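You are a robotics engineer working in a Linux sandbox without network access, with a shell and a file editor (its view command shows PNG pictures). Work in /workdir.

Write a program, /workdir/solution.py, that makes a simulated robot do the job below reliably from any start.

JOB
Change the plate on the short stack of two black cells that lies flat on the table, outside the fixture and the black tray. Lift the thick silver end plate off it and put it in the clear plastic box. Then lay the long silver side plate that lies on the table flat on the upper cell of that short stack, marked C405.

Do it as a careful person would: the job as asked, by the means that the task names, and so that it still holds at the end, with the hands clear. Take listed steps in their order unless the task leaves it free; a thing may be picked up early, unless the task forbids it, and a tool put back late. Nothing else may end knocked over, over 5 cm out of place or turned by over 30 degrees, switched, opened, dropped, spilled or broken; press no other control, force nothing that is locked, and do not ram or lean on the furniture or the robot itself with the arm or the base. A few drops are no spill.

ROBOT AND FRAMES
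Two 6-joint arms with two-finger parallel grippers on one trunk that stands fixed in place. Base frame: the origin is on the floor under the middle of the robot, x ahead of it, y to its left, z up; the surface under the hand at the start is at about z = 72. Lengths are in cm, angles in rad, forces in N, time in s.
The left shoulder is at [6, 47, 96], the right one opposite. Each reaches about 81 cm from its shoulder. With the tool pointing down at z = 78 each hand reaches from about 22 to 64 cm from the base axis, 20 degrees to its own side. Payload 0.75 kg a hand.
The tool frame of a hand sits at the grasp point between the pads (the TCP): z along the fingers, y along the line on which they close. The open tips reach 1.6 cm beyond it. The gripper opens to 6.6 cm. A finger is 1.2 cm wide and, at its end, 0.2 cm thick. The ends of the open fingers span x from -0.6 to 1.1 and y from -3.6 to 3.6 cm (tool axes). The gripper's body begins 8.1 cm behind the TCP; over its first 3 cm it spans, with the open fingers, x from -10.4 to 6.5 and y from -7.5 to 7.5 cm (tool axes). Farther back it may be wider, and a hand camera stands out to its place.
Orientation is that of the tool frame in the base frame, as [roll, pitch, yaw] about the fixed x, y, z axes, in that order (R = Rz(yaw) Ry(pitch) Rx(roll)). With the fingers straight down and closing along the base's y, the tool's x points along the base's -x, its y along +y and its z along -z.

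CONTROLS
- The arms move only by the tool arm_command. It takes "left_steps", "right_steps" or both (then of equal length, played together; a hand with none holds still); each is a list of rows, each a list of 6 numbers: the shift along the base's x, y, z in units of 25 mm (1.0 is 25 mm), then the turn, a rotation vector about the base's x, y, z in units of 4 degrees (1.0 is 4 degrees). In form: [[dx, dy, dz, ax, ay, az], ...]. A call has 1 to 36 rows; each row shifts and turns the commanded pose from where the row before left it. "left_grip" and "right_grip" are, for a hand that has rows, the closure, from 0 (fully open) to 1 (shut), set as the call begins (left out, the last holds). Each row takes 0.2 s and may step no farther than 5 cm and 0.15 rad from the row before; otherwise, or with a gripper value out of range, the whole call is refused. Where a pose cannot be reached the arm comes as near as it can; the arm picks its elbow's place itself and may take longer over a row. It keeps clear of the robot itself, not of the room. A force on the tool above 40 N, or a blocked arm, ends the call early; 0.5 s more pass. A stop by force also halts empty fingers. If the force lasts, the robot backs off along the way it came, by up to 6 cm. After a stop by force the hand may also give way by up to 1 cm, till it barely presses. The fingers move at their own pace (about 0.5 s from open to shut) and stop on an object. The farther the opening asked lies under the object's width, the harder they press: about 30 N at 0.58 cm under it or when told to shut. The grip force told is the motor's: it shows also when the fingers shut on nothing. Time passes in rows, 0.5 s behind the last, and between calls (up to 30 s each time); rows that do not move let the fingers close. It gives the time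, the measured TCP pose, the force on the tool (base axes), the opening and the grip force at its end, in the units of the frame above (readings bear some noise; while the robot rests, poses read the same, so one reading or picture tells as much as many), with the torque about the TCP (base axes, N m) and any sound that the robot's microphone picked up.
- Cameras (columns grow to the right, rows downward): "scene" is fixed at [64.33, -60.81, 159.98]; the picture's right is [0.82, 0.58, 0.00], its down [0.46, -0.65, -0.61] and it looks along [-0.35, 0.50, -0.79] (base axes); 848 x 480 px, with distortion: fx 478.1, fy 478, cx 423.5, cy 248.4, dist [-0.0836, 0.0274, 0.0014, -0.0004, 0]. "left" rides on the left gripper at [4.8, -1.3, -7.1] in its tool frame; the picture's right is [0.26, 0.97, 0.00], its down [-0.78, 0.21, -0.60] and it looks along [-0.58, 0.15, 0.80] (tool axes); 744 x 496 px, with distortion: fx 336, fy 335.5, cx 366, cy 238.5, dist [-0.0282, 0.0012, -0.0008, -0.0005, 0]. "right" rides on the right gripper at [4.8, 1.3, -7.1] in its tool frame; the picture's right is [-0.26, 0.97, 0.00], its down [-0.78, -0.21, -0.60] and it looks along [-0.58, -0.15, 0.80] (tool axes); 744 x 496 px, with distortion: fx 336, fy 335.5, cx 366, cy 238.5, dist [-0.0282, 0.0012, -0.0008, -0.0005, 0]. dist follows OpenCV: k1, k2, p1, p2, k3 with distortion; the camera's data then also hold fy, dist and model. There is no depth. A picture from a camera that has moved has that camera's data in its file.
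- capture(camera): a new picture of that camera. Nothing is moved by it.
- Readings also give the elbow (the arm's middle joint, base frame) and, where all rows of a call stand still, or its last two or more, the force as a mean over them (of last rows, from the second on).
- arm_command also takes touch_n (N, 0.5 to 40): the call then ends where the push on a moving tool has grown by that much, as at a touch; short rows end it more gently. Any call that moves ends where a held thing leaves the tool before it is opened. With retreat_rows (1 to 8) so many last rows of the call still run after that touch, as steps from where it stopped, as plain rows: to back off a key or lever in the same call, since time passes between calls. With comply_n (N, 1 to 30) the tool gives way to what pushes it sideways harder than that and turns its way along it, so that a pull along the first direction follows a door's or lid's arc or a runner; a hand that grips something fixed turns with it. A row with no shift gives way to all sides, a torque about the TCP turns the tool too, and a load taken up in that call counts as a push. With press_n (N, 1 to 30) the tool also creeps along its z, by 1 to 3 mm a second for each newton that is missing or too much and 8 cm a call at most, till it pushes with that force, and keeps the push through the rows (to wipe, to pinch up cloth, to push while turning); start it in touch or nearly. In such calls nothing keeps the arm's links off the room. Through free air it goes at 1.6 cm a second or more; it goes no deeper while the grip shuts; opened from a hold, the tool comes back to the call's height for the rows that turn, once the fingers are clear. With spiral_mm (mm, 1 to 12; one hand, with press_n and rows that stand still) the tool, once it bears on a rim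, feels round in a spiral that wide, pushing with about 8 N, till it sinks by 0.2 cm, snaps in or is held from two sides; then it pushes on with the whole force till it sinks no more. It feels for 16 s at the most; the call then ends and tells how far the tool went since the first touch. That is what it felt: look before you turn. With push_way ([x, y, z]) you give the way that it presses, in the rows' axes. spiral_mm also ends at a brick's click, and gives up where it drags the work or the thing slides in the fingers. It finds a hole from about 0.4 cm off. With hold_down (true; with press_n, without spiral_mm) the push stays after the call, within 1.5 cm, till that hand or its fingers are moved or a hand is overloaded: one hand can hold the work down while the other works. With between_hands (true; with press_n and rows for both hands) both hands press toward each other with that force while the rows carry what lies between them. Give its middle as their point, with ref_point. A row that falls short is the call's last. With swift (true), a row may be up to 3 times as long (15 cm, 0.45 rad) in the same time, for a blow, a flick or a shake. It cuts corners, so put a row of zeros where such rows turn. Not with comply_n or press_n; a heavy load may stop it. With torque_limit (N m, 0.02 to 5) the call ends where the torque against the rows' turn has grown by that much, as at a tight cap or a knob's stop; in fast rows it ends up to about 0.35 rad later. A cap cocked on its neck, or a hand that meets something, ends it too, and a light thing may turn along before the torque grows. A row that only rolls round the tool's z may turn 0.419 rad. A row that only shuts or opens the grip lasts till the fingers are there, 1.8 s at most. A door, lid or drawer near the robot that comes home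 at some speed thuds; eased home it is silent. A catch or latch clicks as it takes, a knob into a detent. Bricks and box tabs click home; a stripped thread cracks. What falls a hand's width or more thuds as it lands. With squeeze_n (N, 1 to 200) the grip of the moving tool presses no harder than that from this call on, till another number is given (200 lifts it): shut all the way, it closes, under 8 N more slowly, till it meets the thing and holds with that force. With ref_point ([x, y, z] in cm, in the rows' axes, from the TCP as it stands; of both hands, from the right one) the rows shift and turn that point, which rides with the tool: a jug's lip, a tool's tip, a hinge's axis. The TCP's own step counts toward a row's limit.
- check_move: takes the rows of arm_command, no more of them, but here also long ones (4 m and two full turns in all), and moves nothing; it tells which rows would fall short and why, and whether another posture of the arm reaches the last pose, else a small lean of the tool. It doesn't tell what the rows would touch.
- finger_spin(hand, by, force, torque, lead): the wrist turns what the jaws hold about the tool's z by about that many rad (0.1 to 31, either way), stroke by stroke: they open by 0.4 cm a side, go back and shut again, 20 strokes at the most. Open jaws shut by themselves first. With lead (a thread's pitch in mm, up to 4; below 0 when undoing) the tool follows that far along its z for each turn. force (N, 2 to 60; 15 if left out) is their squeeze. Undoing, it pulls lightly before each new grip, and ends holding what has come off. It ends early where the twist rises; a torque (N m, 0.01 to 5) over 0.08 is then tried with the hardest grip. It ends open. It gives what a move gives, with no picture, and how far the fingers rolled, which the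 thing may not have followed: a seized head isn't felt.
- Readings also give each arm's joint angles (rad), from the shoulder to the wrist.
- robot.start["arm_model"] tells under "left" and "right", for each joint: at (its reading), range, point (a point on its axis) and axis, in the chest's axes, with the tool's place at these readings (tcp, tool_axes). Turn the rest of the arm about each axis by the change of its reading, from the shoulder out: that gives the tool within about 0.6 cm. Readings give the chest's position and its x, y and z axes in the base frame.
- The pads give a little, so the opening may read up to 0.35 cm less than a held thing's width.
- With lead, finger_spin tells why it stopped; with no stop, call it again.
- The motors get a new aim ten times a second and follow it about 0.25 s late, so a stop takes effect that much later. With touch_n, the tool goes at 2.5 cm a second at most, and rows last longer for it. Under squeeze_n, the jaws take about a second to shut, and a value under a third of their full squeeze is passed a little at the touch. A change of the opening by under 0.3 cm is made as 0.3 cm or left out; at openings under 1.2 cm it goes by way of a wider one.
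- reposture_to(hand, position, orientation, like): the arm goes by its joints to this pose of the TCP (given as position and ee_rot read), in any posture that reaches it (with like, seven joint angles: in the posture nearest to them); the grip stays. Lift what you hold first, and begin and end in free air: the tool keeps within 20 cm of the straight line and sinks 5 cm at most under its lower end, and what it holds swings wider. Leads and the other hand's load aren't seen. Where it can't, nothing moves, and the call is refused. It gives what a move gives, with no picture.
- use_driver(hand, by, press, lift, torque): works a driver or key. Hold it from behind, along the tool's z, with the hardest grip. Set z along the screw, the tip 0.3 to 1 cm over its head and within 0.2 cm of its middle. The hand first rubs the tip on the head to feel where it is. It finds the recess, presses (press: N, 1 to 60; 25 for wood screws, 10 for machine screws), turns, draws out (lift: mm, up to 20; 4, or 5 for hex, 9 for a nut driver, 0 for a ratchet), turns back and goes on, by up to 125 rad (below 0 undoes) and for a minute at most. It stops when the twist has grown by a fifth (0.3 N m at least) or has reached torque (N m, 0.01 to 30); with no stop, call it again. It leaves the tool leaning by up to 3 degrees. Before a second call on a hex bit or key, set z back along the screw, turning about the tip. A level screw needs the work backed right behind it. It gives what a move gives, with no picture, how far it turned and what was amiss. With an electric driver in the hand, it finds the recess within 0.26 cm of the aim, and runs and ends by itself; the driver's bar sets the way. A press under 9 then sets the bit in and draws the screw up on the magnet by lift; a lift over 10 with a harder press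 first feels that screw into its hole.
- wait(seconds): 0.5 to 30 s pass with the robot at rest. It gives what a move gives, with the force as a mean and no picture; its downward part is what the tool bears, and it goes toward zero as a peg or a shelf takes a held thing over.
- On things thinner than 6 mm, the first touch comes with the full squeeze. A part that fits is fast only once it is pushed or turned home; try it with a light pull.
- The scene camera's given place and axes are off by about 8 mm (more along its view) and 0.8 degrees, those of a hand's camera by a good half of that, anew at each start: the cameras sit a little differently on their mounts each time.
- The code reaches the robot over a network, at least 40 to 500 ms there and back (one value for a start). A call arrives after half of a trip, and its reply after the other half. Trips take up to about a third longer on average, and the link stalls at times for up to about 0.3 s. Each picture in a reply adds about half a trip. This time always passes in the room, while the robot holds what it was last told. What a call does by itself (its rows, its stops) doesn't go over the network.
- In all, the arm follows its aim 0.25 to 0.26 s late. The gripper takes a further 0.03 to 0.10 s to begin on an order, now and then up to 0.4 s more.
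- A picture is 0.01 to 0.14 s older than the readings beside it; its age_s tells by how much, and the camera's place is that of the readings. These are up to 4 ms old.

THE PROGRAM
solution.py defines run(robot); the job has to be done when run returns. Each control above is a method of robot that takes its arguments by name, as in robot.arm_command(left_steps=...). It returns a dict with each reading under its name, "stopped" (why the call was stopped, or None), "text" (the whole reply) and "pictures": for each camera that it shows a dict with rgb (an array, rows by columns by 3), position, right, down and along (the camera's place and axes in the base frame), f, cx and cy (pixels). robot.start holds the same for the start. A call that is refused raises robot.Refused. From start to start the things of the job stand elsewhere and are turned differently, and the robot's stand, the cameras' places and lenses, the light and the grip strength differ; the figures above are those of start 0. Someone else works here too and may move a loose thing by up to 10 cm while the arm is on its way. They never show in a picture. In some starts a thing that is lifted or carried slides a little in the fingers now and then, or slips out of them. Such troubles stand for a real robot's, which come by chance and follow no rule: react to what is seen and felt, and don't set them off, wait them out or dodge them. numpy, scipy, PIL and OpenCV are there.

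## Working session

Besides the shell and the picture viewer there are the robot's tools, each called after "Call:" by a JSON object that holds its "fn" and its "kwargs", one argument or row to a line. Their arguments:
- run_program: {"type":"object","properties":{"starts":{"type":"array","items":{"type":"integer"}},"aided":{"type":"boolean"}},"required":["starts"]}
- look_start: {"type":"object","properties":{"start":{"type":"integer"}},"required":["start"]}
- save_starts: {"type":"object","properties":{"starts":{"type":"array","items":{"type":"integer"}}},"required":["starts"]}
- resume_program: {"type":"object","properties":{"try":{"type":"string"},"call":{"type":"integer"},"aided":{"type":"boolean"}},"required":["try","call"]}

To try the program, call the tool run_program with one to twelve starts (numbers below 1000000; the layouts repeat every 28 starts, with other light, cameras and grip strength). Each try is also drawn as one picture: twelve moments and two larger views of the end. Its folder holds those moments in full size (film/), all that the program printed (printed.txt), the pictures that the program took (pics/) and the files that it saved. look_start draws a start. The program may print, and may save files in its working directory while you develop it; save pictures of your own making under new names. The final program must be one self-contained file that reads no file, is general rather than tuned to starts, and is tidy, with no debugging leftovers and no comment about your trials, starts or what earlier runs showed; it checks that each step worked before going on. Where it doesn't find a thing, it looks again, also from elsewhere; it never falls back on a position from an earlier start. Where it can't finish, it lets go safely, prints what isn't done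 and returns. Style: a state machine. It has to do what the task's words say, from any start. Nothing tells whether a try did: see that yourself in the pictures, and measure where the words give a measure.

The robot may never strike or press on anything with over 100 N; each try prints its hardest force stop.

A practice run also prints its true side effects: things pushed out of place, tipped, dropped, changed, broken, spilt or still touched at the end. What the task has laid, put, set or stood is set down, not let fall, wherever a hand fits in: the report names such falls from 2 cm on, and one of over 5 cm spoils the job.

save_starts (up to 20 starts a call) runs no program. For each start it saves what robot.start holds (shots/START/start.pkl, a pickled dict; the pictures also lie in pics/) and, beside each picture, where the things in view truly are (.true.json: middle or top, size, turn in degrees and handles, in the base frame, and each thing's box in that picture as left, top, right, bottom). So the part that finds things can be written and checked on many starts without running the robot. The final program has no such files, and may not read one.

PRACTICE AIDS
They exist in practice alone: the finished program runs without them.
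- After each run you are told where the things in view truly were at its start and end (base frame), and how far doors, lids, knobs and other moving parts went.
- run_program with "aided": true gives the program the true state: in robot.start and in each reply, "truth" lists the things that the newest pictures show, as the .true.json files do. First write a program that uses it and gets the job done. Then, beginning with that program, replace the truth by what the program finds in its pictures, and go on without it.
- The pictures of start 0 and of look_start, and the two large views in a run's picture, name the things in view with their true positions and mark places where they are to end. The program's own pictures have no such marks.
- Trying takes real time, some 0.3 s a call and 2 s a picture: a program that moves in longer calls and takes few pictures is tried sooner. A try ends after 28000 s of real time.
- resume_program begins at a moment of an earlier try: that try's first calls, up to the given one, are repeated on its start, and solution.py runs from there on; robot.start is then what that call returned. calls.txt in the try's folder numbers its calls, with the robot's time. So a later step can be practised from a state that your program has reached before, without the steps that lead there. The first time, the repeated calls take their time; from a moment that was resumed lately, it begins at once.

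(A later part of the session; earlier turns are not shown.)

```bash
cd /workdir; ls; wc -l src/*; cat build.sh; cat src/a_head.py; cat src/f_job.py
```

```text
build.sh
crop.py
dev
mont.py
pics
runs
shots
solution.py
src
src_v1
src_v2
src_v3
src_v4
src_v5
src_v6
src_v7
start0
tab.py
tmp_a.png
view
   73 src/a_head.py
  135 src/b_shapes.py
  268 src/c_vision.py
  219 src/d_arm.py
  290 src/e_plan.py
  527 src/f_job.py
 1512 total
#!/bin/sh
cd /workdir
if [ "$1" = final ]; then cat src/*.py > solution.py; else cat src/*.py dev/diag.py > solution.py; fi
python3 -c "import solution" && wc -l solution.py
"""Change the plate on the short stack of cells.

The end plate is pinched by a rib and set down in the clear box; the side plate is then pinched by a
flange and laid on the upper cell. Parts are found by fitting their edges to the pictures, and each
move is planned against what was seen. Lengths are in cm, angles in rad, all in the base frame.

A hand's pose is [x, y, z, heading, lean, roll]: the place of the fingertips, the way they point seen
from above, how far they lean that way from straight down, and their sideways tilt.
"""
import contextlib
import copy
import functools
import itertools
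import math
from collections import Counter, namedtuple

import cv2
import numpy as np
from scipy.spatial.transform import Rotation

DEG = math.pi / 180
TABLE = 72.0
UP = np.array([0, 0, 1.0])


class Setback(Exception):
    """A step didn't work; the job goes on from a fresh look."""


class NoWay(Setback):
    """No clear way was found for a hand; it hasn't moved."""


# ---------------------------------------------------------------- geometry

def rot(vector):
    return cv2.Rodrigues(np.array(vector, float))[0]


def rz(angle):
    return rot([0, 0, angle])


def wrap(angle, period=2 * math.pi):
    return (angle + period / 2) % period - period / 2


def unit(angle):
    """Level unit vectors at these angles from the base's x."""
    return np.stack([np.cos(angle), np.sin(angle), np.zeros_like(angle)], -1)


def turned(points, angle):
    """Points turned about the vertical."""
    x, y, z, c, s = np.broadcast_arrays(points[..., 0], points[..., 1], points[..., 2], np.cos(angle), np.sin(angle))
    return np.stack([c * x - s * y, s * x + c * y, z], -1)


def dot(a, b):
    return np.einsum("...i,...i", a, b)


def length(vectors):
    return np.sqrt(dot(vectors, vectors))


def grid(*axes):
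    return np.array(list(itertools.product(*axes)), float)


def raised(pose, height, up=UP):
    return pose + np.r_[height * up, 0, 0, 0]


# ---------------------------------------------------------------- the job

STACK_TOP = TABLE + STACK.size[2]
BOX_FLOOR = TABLE + 0.4
BUTTON_TOP = TABLE + 8
WORK_AREA = (22, 76, -52, 50)
LOOKOUT_AREA = (34, 62, -40, 36)
CONSOLE_AREA = (30, 75, 25, 62)
LOOKOUTS = {END_PLATE: (50, -3), STACK: (54, -3), BOX: (40, -26), SIDE_PLATE: (46, 22)}  # where a search begins
WEAK, FAIR, GOOD, SURE = 0.32, 0.365, 0.41, 0.5  # match qualities
ATTEMPTS, VISITS = 14, 40  # how many setbacks are borne, and how often a state may come round


def spots_on(thing, rows):
    """Rows of (x, y, z, yaw, cost) in a thing's frame, as spots in the base frame."""
    rows = np.array(rows)
    return np.c_[thing.world(rows[:, :3]), rows[:, 3] + thing.yaw, rows[:, 4]]


def apart(a, b):
    """The distance between two places, seen from above."""
    return length(a[..., :2] - b[..., :2])


def alike(thing, other, distance):
    return (other is not None and thing.leaning == other.leaning and apart(thing.position, other.position) < distance
            and abs(thing.position[2] - other.position[2]) < 5.5
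            and abs(wrap(thing.yaw - other.yaw, math.pi)) < (4 + 1.5 * distance) * DEG)


def best_of(matches, known, spread):
    """The most convincing match, if any. It takes less to confirm a thing's known place than to find it elsewhere."""
    def weight(match):
        return match.evidence * (1.25 if alike(match.thing, known, 3) else 0.9 if match.thing.leaning else 1)

    def credible(match):
        if alike(match.thing, known, 4.5):
            return match.quality > (FAIR if close else GOOD)
        return match.quality > SURE if close else match.quality > GOOD and match.share > 0.5

    close = spread is CLOSE_SPREAD
    matches = [m for m in matches if Rotation.from_matrix(m.turn).magnitude() < 11 * DEG]
    matches.sort(key=weight, reverse=True)
    faint = [m for m in matches[:1] if m.quality > WEAK and alike(m.thing, known, 4.5)
             and (spread is SCENE_SPREAD and known.shape is not STACK or close and known.leaning)]
    return next(itertools.chain(faint, filter(credible, matches)), None)


def along_sight(camera, point, z):
    """The point at a height that a camera sees in the same direction as the given one."""
    ray = point - camera.position
    return point + ray * (z - point[2]) / ray[2]


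class Job:
    """The state machine. Each state is a method that returns the next one."""

    def __init__(self, robot):
        self.robot = robot
        self.arms = [Arm(robot, "left"), Arm(robot, "right")]
        self.things = {}  # by shape, in the frame in which the scene camera sees them
        self.button = None
        self.shape = self.leg = self.launch = self.stops = None
        self.fallen = set()  # the shapes that have fallen from the hand and haven't been set down since
        self.failures = []  # the state and the leg of each setback
        self.rounds = 0  # how often the work on the present part has begun anew

    def run(self):
        state, visits = self.survey, Counter()
        while state:
            visits[state] += 1
            try:
                if visits[state] > VISITS:
                    raise Setback("the job isn't getting on")
                state = state()
            except Setback as setback:
                print(f"Setback: {setback}.")
                self.failures.append((state, self.leg))
                state = self.recover if len(self.failures) <= ATTEMPTS + 2 else self.give_up

    def doubts(self, state):
        """How far to doubt a height at which a state keeps failing, from 0 to 3."""
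        return min(3, sum(failed == state for failed, _ in self.failures))

    # ---- seeing

    def scene_view(self):
        view = View(self.robot.capture(camera="scene")["pictures"]["scene"])
        return view.without([body for arm in self.arms for body in arm.bodies()], 4)

    def hand_view(self, arm):
        """A picture from an open hand; the fingers in it show how the camera sits on its mount."""
        view = View(self.robot.capture(camera=arm.side)["pictures"][arm.side], arm.tcp)
        view.camera.position += arm.shift
        view.camera = view.camera.turned(arm.R @ arm.R_read.T)
        fingers = Matcher(view, Thing(OPEN_FINGERS, arm.tcp, arm.R), MOUNT_SPREAD).best(2000)
        if fingers.quality > SURE + 0.1:
            arm.mount = (arm.tcp - fingers.thing.position) @ arm.R
        view.camera.position += arm.R @ arm.mount
        return view.without(arm.fingers(), 14)

    def regions(self, shape, area):
        """The parts of an area in which a shape could be, each with the height at which it would lie."""
        regions = [(overlap(area, WORK_AREA), TABLE)]
        if shape in HANDLING:
            stack = self.things.get(STACK)
            regions.append((overlap(area, around(stack.position, 10) if stack else WORK_AREA), STACK_TOP))
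        return [(area, z) for area, z in regions if (area[::2] < area[1::2]).all()]

    def level(self, thing):
        """The height of what a thing lies on."""
        if thing.shape in (STACK, BOX):
            return TABLE
        if thing.foot > (TABLE + STACK_TOP) / 2:
            return STACK_TOP
        return BOX_FLOOR if BOX in self.things and self.in_box(thing) else TABLE

    def match(self, view, shape, spread, area=None):
        """Where a view shows a shape: at its last known place, unless it fits clearly better elsewhere."""
        known, eye = self.things.get(shape), view.camera.position
        for other in self.things.values():
            behind = known and length(other.middle - eye) > length(known.middle - eye) - 3
            if other.shape not in (shape, BOX) and not (behind and (other.shape is STACK or spread is CLOSE_SPREAD)):
                view = view.without([other.world(other.shape.corners)], 2)
        if shape is STACK and known:
            unmoved = Matcher(view, known, spread / 4).best(600)
            if unmoved.quality > SURE or unmoved.share < 0.6:
                return unmoved if unmoved.share > 0.6 else None
        regions = self.regions(shape, around(known.position, 13) if area is None else area)
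        matches = [Matcher(view, known, LEANING_SPREAD if known.leaning else spread).best(3000)] if known else []
        matches += search(view, shape, regions, spread)
        if spread is AFAR_SPREAD and shape in HANDLING:
            matches += [match for region in regions for match in search_leaning(view, shape, *region)]
        if shape is STACK and known:  # it has few edges, so it counts as moved only where it fits clearly better
            matches = [m for m in matches if m.quality > max(SURE, unmoved.quality + 0.05)] or [unmoved]
        return best_of(matches, known, spread)

    def notice(self, scene, shape, area=None):
        """Note where the scene camera sees a shape lie level; gives the quality of the match, or 0."""
        if shape in self.things and self.things[shape].leaning:
            return 0
        match = self.match(scene, shape, SCENE_SPREAD, area)
        if match:
            position = along_sight(scene.camera, match.thing.position, self.level(match.thing))
            self.things[shape] = Thing(shape, position, rz(match.thing.yaw))
        return match.quality if match else 0

    def glance(self):
        """See whether the part or the box has been moved; gives the quality of the part's match."""
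        scene = self.scene_view()
        self.notice(scene, BOX)
        return self.notice(scene, self.shape)

    def inspect(self, arm, shape, spread, drift, area=None):
        """Measure a shape with a hand's camera; tells whether it is seen.

        Up to `drift`, a difference from its known place is put down to the arm's readings, which are corrected.
        """
        match = self.match(self.hand_view(arm), shape, spread, area)
        if not match:
            return False
        seen, thing = match.thing, self.things.get(shape)
        if seen.leaning:
            self.things[shape] = seen
            return True
        if not alike(seen, thing, drift):
            thing = Thing(shape, np.r_[seen.position[:2], self.level(seen)], rz(seen.yaw))
        turn = rz(wrap(thing.yaw - seen.yaw, math.pi))
        if not arm.correct(thing.position + turn @ (arm.tcp - seen.position), turn @ match.turn @ arm.R):
            return False
        self.things[shape] = thing
        return True

    def look_from_above(self, place):
        """Hold the nearer hand high over a place on the table; gives its arm."""
        arm = self.arms[int(place[1] < -2)]
        span = place - arm.shoulder[:2]
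        bearing = math.atan2(span[1], span[0])
        x, y, _ = arm.shoulder + max(length(span) - 19, 26) * unit(bearing)
        self.travel(arm, arm.within_reach(np.array([x, y, TABLE + 27, bearing, -12 * DEG, 0]), 53))
        return arm

    def look_for(self, shape):
        """Search for a shape with the hands' cameras: round its last known place, then round its part of the table."""
        middles = [thing.position[:2] for thing in self.things.values() if thing.shape is shape] + [LOOKOUTS[shape]]
        ring = 13 * unit(len(self.failures) + np.array([3, 2, 4, 1, 5, 0]) * math.pi / 3)[:, :2]
        for place in [middle + offset for middle in middles for offset in [np.zeros(2), *ring]]:
            place = np.clip(place, LOOKOUT_AREA[::2], LOOKOUT_AREA[1::2])
            with contextlib.suppress(NoWay):
                if self.inspect(self.look_from_above(place), shape, AFAR_SPREAD, 0, around(place, 18)):
                    return
        raise Setback(f"the {shape.name} isn't to be seen")

    def find(self, scene, shape):
        """Locate a shape if it is new or has just been handled; otherwise only see whether it has been moved."""
        known, plate = shape in self.things, self.things.get(END_PLATE)
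        if known and (self.notice(scene, shape) or shape is not self.shape):
            return
        beneath = shape is STACK and plate.position[2] == STACK_TOP
        if not self.notice(scene, shape, around(plate.position, 3) if beneath else WORK_AREA):
            self.look_for(shape)
            self.notice(scene, shape)

    def check_load(self, scene):
        """Correct the arm's readings and the grip by where the scene camera sees the held part."""
        arm, grip = self.leg[:2]
        match = Matcher(scene, self.held(), CARRIED_SPREAD).best(2000)
        if match.quality > FAIR and apart(match.thing.position, self.held().position) < 3.5:
            seen = match.thing.world(grip[:3])
            sight, error = seen - scene.camera.position, seen - arm.pose[:3]
            error -= sight * (error @ sight) / (sight @ sight)  # the picture tells little about the distance
            arm.correct(arm.tcp + error * [1, 1, 0], arm.R)
            self.leg = self.leg._replace(grip=grip._replace(heading=arm.pose[3] - match.thing.yaw))

    def held(self, highest=np.inf):
        """The part as the hand holds it, or below that if it can't be so high."""
        x, y, z, yaw = held_spot(self.leg.arm.pose, self.leg.grip)
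        return Thing(self.shape, [x, y, min(z, highest)], rz(yaw))

    # ---- moving

    def room(self, arm, load=None):
        """An arm's surroundings, for the empty hand or with a shape as its load."""
        obstacles = [TABLE_TOP, PLATFORM, TRUNK, Block((13, -28 * arm.outward, 200), (9, 20))]
        obstacles += [obstacle_of(thing) for shape, thing in self.things.items() if shape is not load]
        if STACK in self.things:  # the fixture and its hoses stand behind the stack
            middle = self.things[STACK].position
            obstacles += [Block(middle + [51, -23, 130], (30, 40)), Block(middle + [44, -42, 7], (30, 40))]
        if self.button is not None:  # the console, and its row of controls
            obstacles += [Block(self.button + [2.5, 11, -2.5], (8.5, 19)), Block(self.button + [0, 11, 1.5], (4, 15))]
        leeway = np.interp(self.rounds, [3, 7], [0, 0.8])  # for a part that is hemmed in
        return Room(arm, obstacles, HANDLING[load].reach if load else FREE_REACH, leeway)

    def park(self, arm):
        rest = np.r_[arm.shift + [13, 24 * arm.outward, TABLE + 32], -75 * DEG * arm.outward, 0, 0]
        if length(arm.pose[:3] - rest[:3]) > 5:
            self.go(arm, rest, 3)

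    def go(self, arm, pose, tolerance):
        stops = self.room(arm).route(arm.pose, pose)
        if stops is None:
            raise NoWay(f"the {arm.side} arm has no clear way")
        for stop in stops[:-1]:
            arm.move(stop, 2)
        arm.move(pose, tolerance)

    def travel(self, arm, pose):
        """Move an empty hand, with the other one out of the way."""
        for other in self.arms:
            if other is not arm:
                self.park(other)
        self.go(arm, pose, 1.5)

    def let_go(self, arm):
        arm.grip(arm.opening + 1.4)
        arm.follow(raised(arm.pose, 3), 3.5)
        arm.grip(FULL_OPENING)

    # ---- choosing

    def destinations(self):
        """Where the part is to end, and where on the table it may be set down on the way, to be taken anew."""
        stack, shifts = self.things[STACK], (-1.0, -0.5, 0, 0.5, 1.0)
        if self.shape is END_PLATE:
            goals = spots_on(self.things[BOX], [[x, 0, BOX_FLOOR - TABLE, yaw, (x / 3) ** 2]
                                                for x, yaw in grid(range(-2, 3), (0, math.pi))])
        else:
            goals = spots_on(stack, [[x, y, STACK.size[2], yaw * DEG + half, (yaw / 15) ** 2 + x * x + y * y]
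                                     for x, y, yaw, half in grid(shifts, shifts, range(-40, 41, 5), (0, math.pi))])
        stages = grid(range(30, 59, 4), range(-8, 33, 4), [TABLE], np.arange(0, 360, 15) * DEG, [3])
        rooms = self.rooms()
        goals = rooms[0].resting(self.shape, goals)
        return np.r_[goals, onward(rooms, self.shape, stages, goals)]

    def rooms(self):
        return [self.room(arm, self.shape) for arm in self.arms]

    def options(self):
        """Lists of legs that could come next: the usual ones, then those that draw the part out of a tight place."""
        shape, part, rooms, spots = self.shape, self.things[self.shape], self.rooms(), self.destinations()
        if part.leaning:
            flat = onward(rooms, shape, downhill(part, self.level(part)), spots)
            yield legs(rooms, part, rooms[0].sliding(part, flat), False)
            yield legs(rooms, part, flat, False)
            return
        elsewhere = (apart(spots, part.position) > 3) | (abs(wrap(spots[:, 3] - part.yaw, math.pi)) > 20 * DEG)
        usual = legs(rooms, part, spots[elsewhere | (spots[:, 2] > TABLE)], True)
        if shape is END_PLATE and self.level(part) == STACK_TOP:
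            usual += legs(rooms, part, onward(rooms, shape, slides(part.spot, 6.5) + [0, 0, 0, 0, 1], spots), False)
        yield usual
        nearby = slides(part.spot, 19, 2)
        roomy, free = onward(rooms, shape, nearby, spots), rooms[0].sliding(part, nearby)
        yield legs(rooms, part, rooms[0].sliding(part, roomy), False)
        if len(roomy) and self.level(part) == TABLE:
            gain = apart(part.position, roomy).min() - apart(free[:, None], roomy).min(1)
            yield legs(rooms, part, costlier(free, np.where(gain > 1.5, -gain, np.inf)), False)

    def passable(self, leg):
        """Whether there is a clear way for the hand to the part, and for the part to its spot."""
        arm, grip, pick = leg[:3]
        room, place = self.room(arm, self.shape), hand_pose(leg.spot, grip)
        if leg.carried:
            clear = room.carry_route(self.shape, grip, room.launch(self.shape, grip, pick), leg.spot)
        else:
            clear = room.way_cost(flattening(pick, place) if self.things[self.shape].leaning else [pick, place])[1]
        return bool(clear and self.room(arm).route(self.viewpoint(leg), self.hovering(leg)))

    def plan(self):
        """Choose the arm, the grip and the spot for the part's next move; tells whether it starts as it did before."""
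        def cost(leg):
            failures = sum(same_start(leg, failed) for _, failed in self.failures)
            return leg.cost - same_start(leg, self.leg) + 0.7 * failures

        for leg in (leg for options in self.options() for leg in sorted(options, key=cost)[:40]):
            if self.passable(leg):
                kept, self.leg = same_start(leg, self.leg), leg
                return kept
        raise Setback(f"there is no safe way to move the {self.shape.name}")

    def reroute(self, first):
        """Choose the spot for the part in the hand, and the stops on the way there from a pose."""
        leg, room, spots = self.leg, self.room(self.leg.arm, self.shape), self.destinations()
        change = apart(spots, leg.spot) / 15 + abs(wrap(spots[:, 3] - leg.spot[3])) / 2
        costs = room.place_costs(spots, leg.grip)[:, 0] + change
        for i in np.argsort(costs)[:min(12, np.isfinite(costs).sum())]:
            self.leg, self.stops = leg._replace(spot=spots[i]), room.carry_route(self.shape, leg.grip, first, spots[i])
            if self.stops:
                return
        raise Setback(f"there is no clear way for the {self.shape.name}")

    def hovering(self, leg):
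        return self.room(leg.arm).over(leg.pick, 4.5, self.things[self.shape].normal)

    def viewpoint(self, leg):
        """A pose, headed about as for the grip, from which the hand's camera sees all of the part."""
        thing = self.things[self.shape]
        farther, turn, lean = grid((0, 4, 8, 14), np.arange(-60, 61, 15) * DEG, np.arange(0, 41, 10) * DEG).T
        poses = np.c_[np.zeros((len(lean), 3)), leg.pick[3] + turn, lean, 0 * lean]
        distance = 10 + 0.9 * thing.shape.size[0] + farther
        focus = LENS + distance[:, None] * SIGHT - TIP
        poses[:, :3] = thing.position - np.einsum("nij,nj->ni", orientation(poses), focus)
        room = self.room(leg.arm)
        cost = room.pose_cost(poses, FREE_REACH - 1.5) + 16 * np.maximum(1 - room.hand_gap(poses) / 7, 0) ** 2
        return poses[np.argmin(cost + farther / 15 + turn ** 2 + 2 * lean ** 2)]

    # ---- what is done

    def in_box(self, thing):
        inside = self.things[BOX].local(thing.position)
        return abs(inside[0]) < 10 and abs(inside[1]) < 7 and inside[2] < 3

    def boxed(self):
        return END_PLATE in self.things and BOX in self.things and self.in_box(self.things[END_PLATE])

    def laid(self):
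        plate, stack = self.things.get(SIDE_PLATE), self.things.get(STACK)
        return bool(plate and stack) and apart(plate.position, stack.position) < 2.2 and plate.position[2] == STACK_TOP

    # ---- states

    def survey(self):
        """With both hands out of the way, find the things of the job and the console beside them."""
        self.rounds += 1
        for arm in self.arms:
            self.park(arm)
        scene = self.scene_view()
        for shape in (END_PLATE, STACK, BOX, SIDE_PLATE):
            self.find(scene, shape)
        if self.button is None:
            self.button = red_button(scene, CONSOLE_AREA, BUTTON_TOP)
        if self.button is None:
            self.button = red_button(self.hand_view(self.look_from_above((52, 44))), CONSOLE_AREA, BUTTON_TOP)
        return self.choose

    def choose(self):
        shape = END_PLATE if not self.boxed() else SIDE_PLATE if not self.laid() else None
        if shape is None:
            return self.finish
        if shape is not self.shape:
            self.shape, self.rounds = shape, 0
        self.leg = None
        self.plan()
        return self.approach

    def approach(self):
        """Look at the part from a little way off, with the hand that is to take it."""
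        for _ in range(4):
            arm, part = self.leg.arm, self.things[self.shape]
            self.travel(arm, self.viewpoint(self.leg))
            self.glance()
            if alike(part, self.things[self.shape], 3) and not self.inspect(arm, self.shape, AFAR_SPREAD, 4.5):
                raise Setback(f"the {self.shape.name} isn't where it was")
            self.plan()
            if self.leg.arm is arm and alike(part, self.things[self.shape], 3):
                return self.hover
        raise Setback(f"the {self.shape.name} can't be approached")

    def hover(self):
        """Hold the fingers over the grip, and correct their place by close looks."""
        arm = self.leg.arm
        for _ in range(4):
            part = self.things[self.shape]
            self.go(arm, self.hovering(self.leg), 0.6)
            way = part.position - arm.tcp
            if not self.inspect(arm, self.shape, CLOSE_SPREAD, 3.5) or not alike(part, self.things[self.shape], 3):
                raise Setback(f"the {self.shape.name} isn't under the hand")
            kept = self.plan()
            if self.leg.arm is not arm:
                return self.approach
            if kept and length(self.things[self.shape].position - arm.tcp - way) < 1.2:
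                return self.grasp
        raise Setback(f"the hand doesn't settle over the {self.shape.name}")

    def grasp(self):
        (arm, grip, pick), part = self.leg[:3], self.things[self.shape]
        arm.grip(grip.width + 3)
        arm.move(raised(pick, 2.8, part.normal), 0.25)
        above = arm.lower(pick, part.normal)
        if above > 0.8 + 0.3 * self.doubts(self.grasp):
            raise Setback("the fingers landed on something")
        arm.grip(0)
        if not max(EMPTY, grip.width - 0.4) < arm.opening < grip.width + 0.4:
            raise Setback(f"the fingers missed the {self.shape.name}")
        self.leg = self.leg._replace(grip=grip._replace(z=grip.z + above))
        if not part.leaning:
            self.things[self.shape] = self.held()
        if self.glance() > SURE and not alike(self.things[self.shape], self.held(), 3.5):
            raise Setback(f"the fingers hold the {self.shape.name} in the wrong place")
        arm.loaded = True
        if not self.leg.carried:
            return self.flatten if part.leaning else self.draw
        self.launch = self.room(arm, self.shape).launch(self.shape, self.leg.grip, np.r_[arm.pose[:3], pick[3:]])
        self.reroute(self.launch)
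        return self.lift

    def flatten(self):
        """Draw a leaning part off its support and lay it on the table."""
        arm, place = self.leg.arm, hand_pose(self.leg.spot, self.leg.grip)
        _, clear, level = flattening(arm.pose, place)
        arm.follow(clear, 1.5)
        arm.follow(level)
        arm.lower(place)
        return self.release

    def draw(self):
        """Shift a part that lies out of reach for lifting to where it can be lifted."""
        arm, place = self.leg.arm, hand_pose(self.leg.spot, self.leg.grip)
        arm.follow(raised(place, 1.5))
        if not arm.is_at(place, 1):
            arm.follow(place)
        return self.release

    def lift(self):
        self.leg.arm.take_up(3)
        self.leg.arm.follow(self.launch, HANDLING[self.shape].slack - 3)
        return self.carry

    def carry(self):
        for stop in self.stops:
            self.leg.arm.move(stop, 1.2)
            if apart(stop, self.stops[-1]) < 6:
                return self.aim

    def aim(self):
        """From over the spot, see where the part and the things round it really are."""
        arm, scene = self.leg.arm, self.scene_view()
        self.check_load(scene)
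        self.things[self.shape] = self.held()
        target = self.things[BOX if self.shape is END_PLATE else STACK]
        self.notice(scene, target.shape)
        self.reroute(arm.pose)
        still = alike(target, self.things[target.shape], 1.5)
        return self.set_down if still and apart(arm.pose, self.stops[-1]) < 10 else self.carry

    def set_down(self):
        arm, place = self.leg.arm, hand_pose(self.leg.spot, self.leg.grip)
        for stop in self.stops:
            arm.move(stop, 0.5)
        if arm.lower(place) > 1.8 + 0.5 * self.doubts(self.set_down):
            arm.follow(raised(arm.pose, 3), HANDLING[self.shape].slack)
            raise Setback(f"the {self.shape.name} met something on the way down")
        return self.release

    def release(self):
        self.things[self.shape] = self.held(self.leg.spot[2])
        self.fallen.discard(self.shape)
        self.let_go(self.leg.arm)
        return self.survey

    def recover(self):
        """Go on with a part that has left its place; otherwise let go and begin again from a fresh look."""
        state, patient = self.failures[-1][0], len(self.failures) < ATTEMPTS
        for arm in self.arms:
            if arm.loaded and patient and state in (self.lift, self.carry, self.aim, self.set_down):
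                return self.lift if state == self.lift else self.aim
            if arm.loaded:
                arm.lower(np.r_[arm.pose[:2], TABLE, arm.pose[3:]])
            if arm.closure == 1:
                self.things[self.shape] = self.held(STACK_TOP)
                if self.held().position[2] > self.leg.spot[2] + 1.5:
                    self.fallen.add(self.shape)
            if arm.closure > 0:
                self.let_go(arm)
        return self.survey if patient else self.give_up

    def finish(self):
        for arm in self.arms:
            self.park(arm)
        print("The end plate is in the box and the side plate lies on the stack.")
        for shape in self.fallen:
            print(f"Not done as asked: the {shape.name} slipped and fell into its place instead of being set down.")

    def give_up(self):
        for arm in self.arms:
            with contextlib.suppress(Setback):
                if arm.closure > 0:
                    self.let_go(arm)
                self.park(arm)
        if not self.boxed():
            print("Not done: the end plate isn't in the box.")
        if not self.laid():
            print("Not done: the side plate isn't laid on the stack.")


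def run(robot):
    Job(robot).run()
```

```bash
cd /workdir; cat src/b_shapes.py src/c_vision.py
```

```text
# ---------------------------------------------------------------- shapes

def line(a, b, step):
    """Samples (point, tangent) of a straight edge."""
    a, span = np.array(a, float), np.subtract(b, a)
    n = max(1, round(length(span) / step))
    return [np.r_[a + span * (i + 0.5) / n, span / length(span)] for i in range(n)]


def arc(centre, radius, first, last, n):
    angles = first + (last - first) * (np.arange(n) + 0.5) / n
    return list(np.c_[centre + radius * unit(angles), unit(angles + math.pi / 2)])


def rectangle(xs, ys, z, step):
    return ([e for y in ys for e in line([xs[0], y, z], [xs[1], y, z], step)]
            + [e for x in xs for e in line([x, ys[0], z], [x, ys[1], z], step)])


def cuboid(xs, ys, zs, step):
    """The twelve edges of a block or a pocket; the upper ones count most."""
    return (rectangle(xs, ys, zs[1], step) + rectangle(xs, ys, zs[0], 1.6 * step)
            + [e for x, y in grid(xs, ys) for e in line([x, y, zs[0]], [x, y, zs[1]], 1.6 * step)])


def rounded(x, y, z, radius, step):
    edges = [e for s in (1, -1) for e in line([radius - x, s * y, z], [x - radius, s * y, z], step)
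             + line([s * x, radius - y, z], [s * x, y - radius, z], step)]
    for k, (sx, sy) in enumerate([(1, 1), (-1, 1), (-1, -1), (1, -1)]):
        edges += arc([sx * (x - radius), sy * (y - radius), z], radius, k * math.pi / 2, (k + 1) * math.pi / 2, 5)
    return edges


def both(half):
    return -half, half


class Shape:
    """A part's size, edges and solid blocks; the origin is the middle of its underside, x its long axis."""

    def __init__(self, name, size, edges, blocks):
        self.name, self.size = name, np.array(size)
        self.points, self.tangents = np.split(np.array(edges), 2, axis=1)
        self.blocks = np.reshape(blocks, (-1, 3, 2)) + [0.02, -0.02]
        self.corners = grid(both(0.5), both(0.5), (0, 1)) * size

    def seen_from(self, eye):
        """The edges (points, tangents) that the part itself doesn't hide from an eye."""
        rays = (eye - self.points)[:, None, :, None] + 1e-9
        crossings = np.sort((self.blocks - self.points[:, None, :, None]) / rays, -1)
        hidden = (crossings[..., 1].min(-1) > np.maximum(crossings[..., 0].max(-1), 0)).any(1)
        return self.points[~hidden], self.tangents[~hidden]


def end_plate(width=5.85, inner=5.28, rib=0.3, cross=(2.41, 2.8), bar=7.5, end=9.05, floor=0.52):
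    """A thick plate with six pockets between a rim, a middle rib and two cross ribs."""
    edges = cuboid(both(end), both(width), (0, 2), 0.8)
    for xs in ((-bar, -cross[1]), both(cross[0]), (cross[1], bar)):
        edges += [e for ys in ((-inner, -rib), (rib, inner)) for e in cuboid(xs, ys, (floor, 2), 1.2)]
    blocks = [(both(end), both(width), (0, floor))]
    blocks += [(both(end), ys, (0, 2)) for ys in ((-width, -inner), both(rib), (inner, width))]
    blocks += [(xs, both(width), (0, 2)) for xs in ((-end, -bar), (-cross[1], -cross[0]), cross, (bar, end))]
    return Shape("end plate", (18.2, 11.8, 2.0), edges, blocks)


def side_plate(end=14.5, inner=5.24, width=5.4, sheet=0.15, top=1.6, far=12.6, near=4.55, row=3.0, hole=0.47):
    """A sheet with eight holes and two upturned flanges."""
    edges = [e for y, z in grid(both(1), (sheet, top)) for e in line([-end, y * inner, z], [end, y * inner, z], 1.3)]
    edges += [e for y, z in grid(both(1), (0, top)) for e in line([-end, y * width, z], [end, y * width, z], 1.3)]
    edges += [e for x in both(end) for e in line([x, -inner, sheet], [x, inner, sheet], 0.5)]
    for x, y in grid(both(far) + both(near), both(row)):
        edges += arc([x, y, sheet], hole, 0, 2 * math.pi, 10)
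    blocks = [(both(end), both(width), (0, sheet))]
    blocks += [(both(end), ys, (0, top)) for ys in ((-width, -inner), (inner, width))]
    return Shape("side plate", (29.0, 10.8, 1.6), edges, blocks)


def open_fingers():
    """The outlines of the open fingers and of their cut-outs, in the tool frame."""
    heel, notch = (-0.07, 3.34, 1.59), (0.27, 3.56, -0.14)
    lines = [((0.92, 3.58, 1.62), (1.72, 5.54, -2.6), 0.15), ((1.0, 3.34, 1.6), heel, 0.06),
             (heel, (-1.86, 3.85, -3.2), 0.15), (notch, (-0.85, 3.87, -3.2), 0.25), (notch, (0.56, 3.82, -2.0), 0.25)]
    edges = np.array([e for a, b, step in lines for e in line(a, b, step)])
    return Shape("fingers", (0, 0, 0), np.r_[edges, edges * np.tile([1, -1, 1], 2)], [])


END_PLATE, SIDE_PLATE, OPEN_FINGERS = end_plate(), side_plate(), open_fingers()
STACK = Shape("stack", (18.2, 11.8, 9.0), cuboid(both(9.1), both(5.9), (0, 9), 0.55)
              + rectangle(both(9.1), both(5.9), 4.5, 2.0), [both(9.1), both(5.9), (0, 9)])
BOX = Shape("box", (32.1, 24.1, 16.2), rounded(15.97, 11.97, 15.7, 5.0, 1.0) + rounded(14.78, 10.78, 16.1, 3.9, 1.0)
            + rounded(13.2, 9.2, 0.5, 3.4, 1.2), [])


class Thing:
    """A shape at a pose in the base frame."""

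    def __init__(self, shape, position, R):
        self.shape, self.position, self.R = shape, np.array(position, float), R

    @property
    def yaw(self):
        return math.atan2(self.R[1, 0], self.R[0, 0])

    @property
    def normal(self):
        return self.R[:, 2]

    @property
    def leaning(self):
        return self.normal[2] < math.cos(12 * DEG)

    @property
    def spot(self):
        return np.r_[self.position, self.yaw]

    @property
    def middle(self):
        return self.world([0, 0, self.shape.size[2] / 2])

    @property
    def foot(self):
        """The height of its lowest corner."""
        return self.world(self.shape.corners)[:, 2].min()

    def facing(self, eye):
        """How squarely its top faces an eye: 1 from straight above, 0 edge on."""
        return self.normal @ (eye - self.position) / length(eye - self.position)

    def world(self, local):
        return np.asarray(local) @ self.R.T + self.position

    def local(self, world):
        return (np.asarray(world) - self.position) @ self.R


# ---------------------------------------------------------------- vision

FINE_SCALES = [(1.2, 1), (0.7, 1)]  # blur in pixels, and the stride through a shape's edge samples
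CHANCE = 0.15  # the quality of a match with nothing in particular
DOUBT = 0.004  # how strongly a fit is drawn to its guess

# How far a fit may stray from its guess: the thing's shift and turn, then the camera's turn.
SCENE_SPREAD = np.r_[1, 1, 1, np.radians([0, 0, 2, 0, 0, 0])]
AFAR_SPREAD = np.r_[1.5, 1.5, 0.7, np.radians([0, 0, 4, 3.5, 3.5, 0])]
CLOSE_SPREAD = np.r_[0.7, 0.7, 0.5, np.radians([0, 0, 2, 1.5, 1.5, 0])]
CARRIED_SPREAD = np.r_[0.6, 0.6, 0.5, np.radians([2.5, 2.5, 1.5, 0, 0, 0])]
LEANING_SPREAD = np.r_[1, 1, 1, np.radians([5, 5, 3, 0, 0, 0])]
MOUNT_SPREAD = np.r_[0.55, 0.55, 0.55, np.radians([0.3, 0.3, 0.3, 0, 0, 0])]


class Camera:
    """A camera's lens and pose; `pivot` is the point about which its pose may be turned wrongly."""

    def __init__(self, lens, position, R, pivot):
        self.lens, self.position, self.R, self.pivot = lens, position, R, pivot

    def turned(self, turn):
        return Camera(self.lens, self.pivot + turn @ (self.position - self.pivot), self.R @ turn.T, self.pivot)

    def project(self, points):
        return self.pixels((points - self.position) @ self.R.T)

    def plane(self, xs, ys, z):
        """Where the points of a level grid lie in the picture."""
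        return np.float32(self.project(np.stack(np.broadcast_arrays(xs[None, :], ys[:, None], z), -1)))

    def pixels(self, q):
        """Where points given in the camera's own axes lie in its picture."""
        fx, fy, cx, cy, k1, k2, p1, p2, k3 = self.lens
        depth = np.maximum(q[..., 2], 0.3)
        x, y = np.clip(q[..., 0] / depth, -1.5, 1.5), np.clip(q[..., 1] / depth, -1.2, 1.2)
        r2 = x * x + y * y
        gain = 1 + r2 * (k1 + r2 * (k2 + r2 * k3)) + 2 * (p1 * y + p2 * x)
        return np.stack([fx * (x * gain + p2 * r2) + cx, fy * (y * gain + p1 * r2) + cy], -1)


def blur(image, sigma):
    return cv2.GaussianBlur(image, (0, 0), sigma)


def edge_field(image, free):
    """Edge direction (as a doubled angle) times a contrast-free strength, per pixel."""
    smooth = blur(image, 0.8)
    gx, gy = cv2.Sobel(smooth, cv2.CV_32F, 1, 0), cv2.Sobel(smooth, cv2.CV_32F, 0, 1)
    xx, yy, xy = (gx * gx).sum(2), (gy * gy).sum(2), (gx * gy).sum(2)
    energy = xx + yy
    noise = np.percentile(energy[free], 30) if free.any() else 0.0
    field = np.dstack([xx - yy, 2 * xy]) / (0.5 * energy + blur(energy, 2.0) + 6 * noise + 4)[..., None]
    return (field * free[..., None]).astype(np.float32)


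class View:
    """One picture, with the parts of it that are hidden."""

    def __init__(self, picture, pivot=None):
        position = np.array(picture["position"], float)
        lens = [float(a) for a in (picture["f"], picture.get("fy", picture["f"]), picture["cx"], picture["cy"],
                                   *picture.get("dist", [0] * 5))]
        R = Rotation.from_matrix([picture["right"], picture["down"], picture["along"]]).as_matrix()
        self.camera = Camera(lens, position, R, position if pivot is None else pivot)
        self.rgb = picture["rgb"]
        self.image = np.float32(self.rgb) @ np.float32([[0.33, 0.25], [0.34, 0.0], [0.33, -0.25]])  # grey and hue
        self.free = np.zeros(self.rgb.shape[:2], np.uint8)
        self.free[3:-3, 3:-3] = 1
        self.fields = {}
        self.scales = [(2, 2)] + FINE_SCALES if pivot is None else [(6, 3), (3.5, 2), (2, 1)] + FINE_SCALES

    def shows(self, pixels):
        return cv2.remap(self.free, pixels, None, cv2.INTER_NEAREST)[0]

    def field(self, sigma):
        """The edge field, blurred so that a lone edge keeps its strength."""
        if not self.fields:
            self.fields[0] = edge_field(self.image, self.free > 0)
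        if sigma not in self.fields:
            self.fields[sigma] = blur(self.fields[0], sigma) * math.sqrt(sigma + 0.3)
        return self.fields[sigma]

    def without(self, bodies, margin=3):
        """A copy in which whatever lies behind the given convex bodies is hidden."""
        view = copy.copy(self)
        view.free, view.fields = self.free.copy(), {}
        for body in bodies:
            hull = cv2.convexHull(np.clip(self.camera.project(body), -9000, 9000).astype(np.int32))
            cv2.fillConvexPoly(view.free, hull, 0)
            cv2.polylines(view.free, [hull], True, 0, 2 * margin)
        return view

    def flat_field(self, camera, xs, ys, z):
        """The edge field of the picture laid out on a level plane."""
        pixels = camera.plane(xs, ys, z)
        free = cv2.remap(self.free, pixels, None, cv2.INTER_NEAREST) > 0
        return edge_field(cv2.remap(self.image, pixels, None, cv2.INTER_LINEAR), free)


def seen_edges(thing, camera):
    return thing.shape.seen_from(thing.local(camera.position))


def level_lies(shape, z):
    return [Thing(shape, z * UP, rz(yaw)) for yaw in np.arange(0, 180, 3) * DEG]


def leaning_lies(shape, z):
    """A shape tilted and turned in all ways, with its lowest corner at a height."""
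    steps = np.arange(-60, 61, 12) * DEG
    tilts = [rot(tilt) for tilt in grid(steps, steps, [0]) if 0.1 < length(tilt) < 1.1]
    return [Thing(shape, (z - (shape.corners @ tilt[2]).min()) * UP, rz(yaw) @ tilt)
            for tilt in tilts for yaw in np.arange(0, 180, 5) * DEG]


def sweep(view, camera, lies, area, count):
    """The best few places in an area (x0, x1, y0, y1) for a thing in one of these lies, with their scores."""
    cell, shape = 0.5, lies[0].shape
    pad = math.ceil(length(shape.size) / 2 / cell) + 2
    nx, ny = round((area[1] - area[0]) / cell) + 1, round((area[3] - area[2]) / cell) + 1
    xs = area[0] + (np.arange(2 * (nx + 2 * pad)) / 2 - pad) * cell
    ys = area[2] + (np.arange(2 * (ny + 2 * pad)) / 2 - pad) * cell

    @functools.cache
    def layer(height):
        return blur(view.flat_field(camera, xs, ys, 0.75 * height), 1.3)[::2, ::2]

    @functools.cache
    def response(height, angle):
        return layer(height) @ np.float32([-math.cos(angle * math.pi / 12), -math.sin(angle * math.pi / 12)])

    scores = np.zeros((len(lies), ny, nx), np.float32)
    for lie, score in zip(lies, scores):
        ray = middle_of(area) + lie.position - camera.position
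        points, tangents = shape.seen_from(-ray @ lie.R)
        points, tangents = lie.world(points[tangents[:, 2] == 0]), tangents[tangents[:, 2] == 0] @ lie.R.T
        ways = tangents - ray * tangents[:, 2:] / ray[2]
        angles = np.round(np.arctan2(ways[:, 1], ways[:, 0]) * 24 / math.pi) % 24
        samples = np.c_[points[:, :2] / cell + pad, points[:, 2] / 0.75, angles].round().astype(int)
        for i, j, height, angle in samples.tolist():
            score += response(height, angle)[j:j + ny, i:i + nx]
        score /= max(len(points), 1)
    axes, found = np.array([lie.R[:, 0] for lie in lies]), []
    for _ in range(count):
        k, j, i = np.unravel_index(scores.argmax(), scores.shape)
        position = lies[k].position + [area[0] + i * cell, area[2] + j * cell, 0]
        found.append((scores[k, j, i], Thing(shape, position, lies[k].R)))
        scores[abs(axes @ axes[k]) > math.cos(20 * DEG), max(0, j - 3):j + 4, max(0, i - 3):i + 4] = -1
    return found


class Match(namedtuple("Match", "thing turn quality share")):
    """A fitted thing, the camera's turn, how well the edges in view agree, and the share of them that is in view."""

    @property
    def evidence(self):
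        return (self.quality - CHANCE) * self.share


class Matcher:
    """Fits a thing's pose and the camera's turn to the edges of one picture, from many starts at once.

    The nine unknowns are the thing's shift and turn from a guess and the camera's turn, all in base axes.
    """

    def __init__(self, view, guess, spread):
        self.view, self.guess, self.spread = view, guess, np.maximum(spread, 1e-4)

    def project(self, x, points):
        camera, guess = self.view.camera, self.guess
        look = camera.R @ Rotation.from_rotvec(-x[:, 6:]).as_matrix()
        R = look @ Rotation.from_rotvec(x[:, 3:6]).as_matrix() @ guess.R
        origin = np.einsum("nij,nj->ni", look, guess.position + x[:, :3] - camera.pivot)
        origin += camera.R @ (camera.pivot - camera.position)
        return camera.pixels(np.float32(points) @ np.float32(R.swapaxes(1, 2)) + np.float32(origin[:, None]))

    def solution(self, x):
        return Thing(self.guess.shape, self.guess.position + x[:3], rot(x[3:6]) @ self.guess.R), rot(x[6:])

    def climb(self, x, sigma, stride):
        """Move each row of x uphill on the edge field blurred by sigma; gives the rows, best first, and its rating."""
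        thing, turn = self.solution(x[0])
        points, tangents = (a[::stride] for a in seen_edges(thing, self.view.camera.turned(turn)))
        way = self.project(x, points + 0.1 * tangents) - self.project(x, points)
        normal = way[..., ::-1] * np.float32([1, -1]) / (length(way)[..., None] + 1e-9)
        doubled = np.stack([normal[..., 0] ** 2 - normal[..., 1] ** 2, 2 * normal[..., 0] * normal[..., 1]], -1)
        nudged = self.project(x[0] + np.r_[np.zeros((1, 9)), np.eye(9) * 2e-3], points)
        slopes = dot(nudged[1:] - nudged[0], normal[0]) / 2e-3 * self.view.shows(nudged[:1])
        field, width = self.view.field(sigma), math.hypot(sigma, 0.9)
        count = max(self.view.shows(nudged[:1]).sum(), 0.4 * len(points))

        def response(pixels):
            return dot(cv2.remap(field, pixels, None, cv2.INTER_LINEAR), doubled)

        pull = DOUBT / self.spread ** 2
        stiffness = 0.3 * slopes @ slopes.T / count / width ** 2 + np.diag(pull + 0.05 / self.spread ** 2)
        give = np.linalg.inv(stiffness)
        for _ in range(5):
            pixels = self.project(x, points)
            uphill = (response(pixels + width * normal) - response(pixels - width * normal)) / width
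            x = x + (uphill @ slopes.T / count - pull * x) @ give
        scores = response(self.project(x, points)).sum(1) / count
        order = np.argsort(0.5 * x ** 2 @ pull - scores)
        return x[order], scores[order[0]], count / len(points)

    def best(self, starts, tilt=(0, 0, 0)):
        """Thin out random starts from coarse to fine, then twice more round the winner."""
        random = np.random.default_rng(0)
        x = np.r_[np.zeros(6), tilt][None]
        for scales, share in ((self.view.scales, 1.0), (FINE_SCALES, 0.4), (FINE_SCALES[1:], 0.25)):
            x = np.r_[x[:1], x[0] + random.normal(size=(int(starts * share), 9)) * self.spread * share]
            for sigma, stride in scales:
                x, *rating = self.climb(x, sigma, stride)
                x = x[:max(len(x) // 6, 10)]
        return Match(*self.solution(x[0]), *rating)


def search(view, shape, regions, spread):
    """Matches of a shape that lies level in one of the regions (area, height), turned any way."""
    tilts = grid((-1, 0, 1), (-1, 0, 1), [0]) * spread[6:] if spread[6] else np.zeros((1, 3))
    count = 1 if spread[6] else 8
    found = [(score, thing, tilt, area) for tilt in tilts for area, z in regions
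             for score, thing in sweep(view, view.camera.turned(rot(tilt)), level_lies(shape, z), area, count)
             if thing.facing(view.camera.position) > 0.3]
    found.sort(key=lambda guess: -guess[0])
    matches = [(Matcher(view, thing, spread).best(400, tilt), area) for _, thing, tilt, area in found[:8]]
    return [match for match, area in matches if within(match.thing.position, area + np.tile(both(0.7), 2))]


def search_leaning(view, shape, area, z):
    """Matches of a shape that stands at a height in an area and leans on something; none is seen edge on."""
    eye = view.camera.position
    lies = [lie for lie in leaning_lies(shape, z) if lie.facing(eye - middle_of(area)) > 0.55]
    guesses = [thing for _, thing in sweep(view, view.camera, lies, area, 40) if thing.facing(eye) > 0.55]
    matches = [Matcher(view, thing, LEANING_SPREAD).best(600) for thing in guesses[:12]]
    return [match for match in matches if match.thing.leaning and match.thing.facing(eye) > 0.55]


def middle_of(area):
    return np.array([area[0] + area[1], area[2] + area[3], 0]) / 2


def around(place, distance):
    return np.repeat(place[:2], 2) + np.tile(both(distance), 2)


def overlap(area, other):
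    return np.where([True, False] * 2, np.maximum(area, other), np.minimum(area, other))


def within(place, area):
    return area[0] <= place[0] <= area[1] and area[2] <= place[1] <= area[3]


def red_button(view, area, z):
    """Where a round red button lies in an area, if one is seen there."""
    cell = 0.25
    xs, ys = np.arange(area[0], area[1], cell), np.arange(area[2], area[3], cell)
    r, g, b = cv2.remap(view.rgb, view.camera.plane(xs, ys, z), None, cv2.INTER_LINEAR).astype(float).transpose(2, 0, 1)
    red = (r > 1.5 * np.maximum(g, b) + 10) & (abs(g - b) < 0.25 * r)
    _, _, stats, centres = cv2.connectedComponentsWithStats(red.astype(np.uint8))
    for (_, _, width, height, count), (i, j) in sorted(zip(stats[1:], centres[1:]), key=lambda blob: -blob[0][4]):
        if 4 < count * cell ** 2 < 30 and max(width, height) * cell < 8:
            return np.array([area[0] + i * cell, area[2] + j * cell, z])
    return None
```

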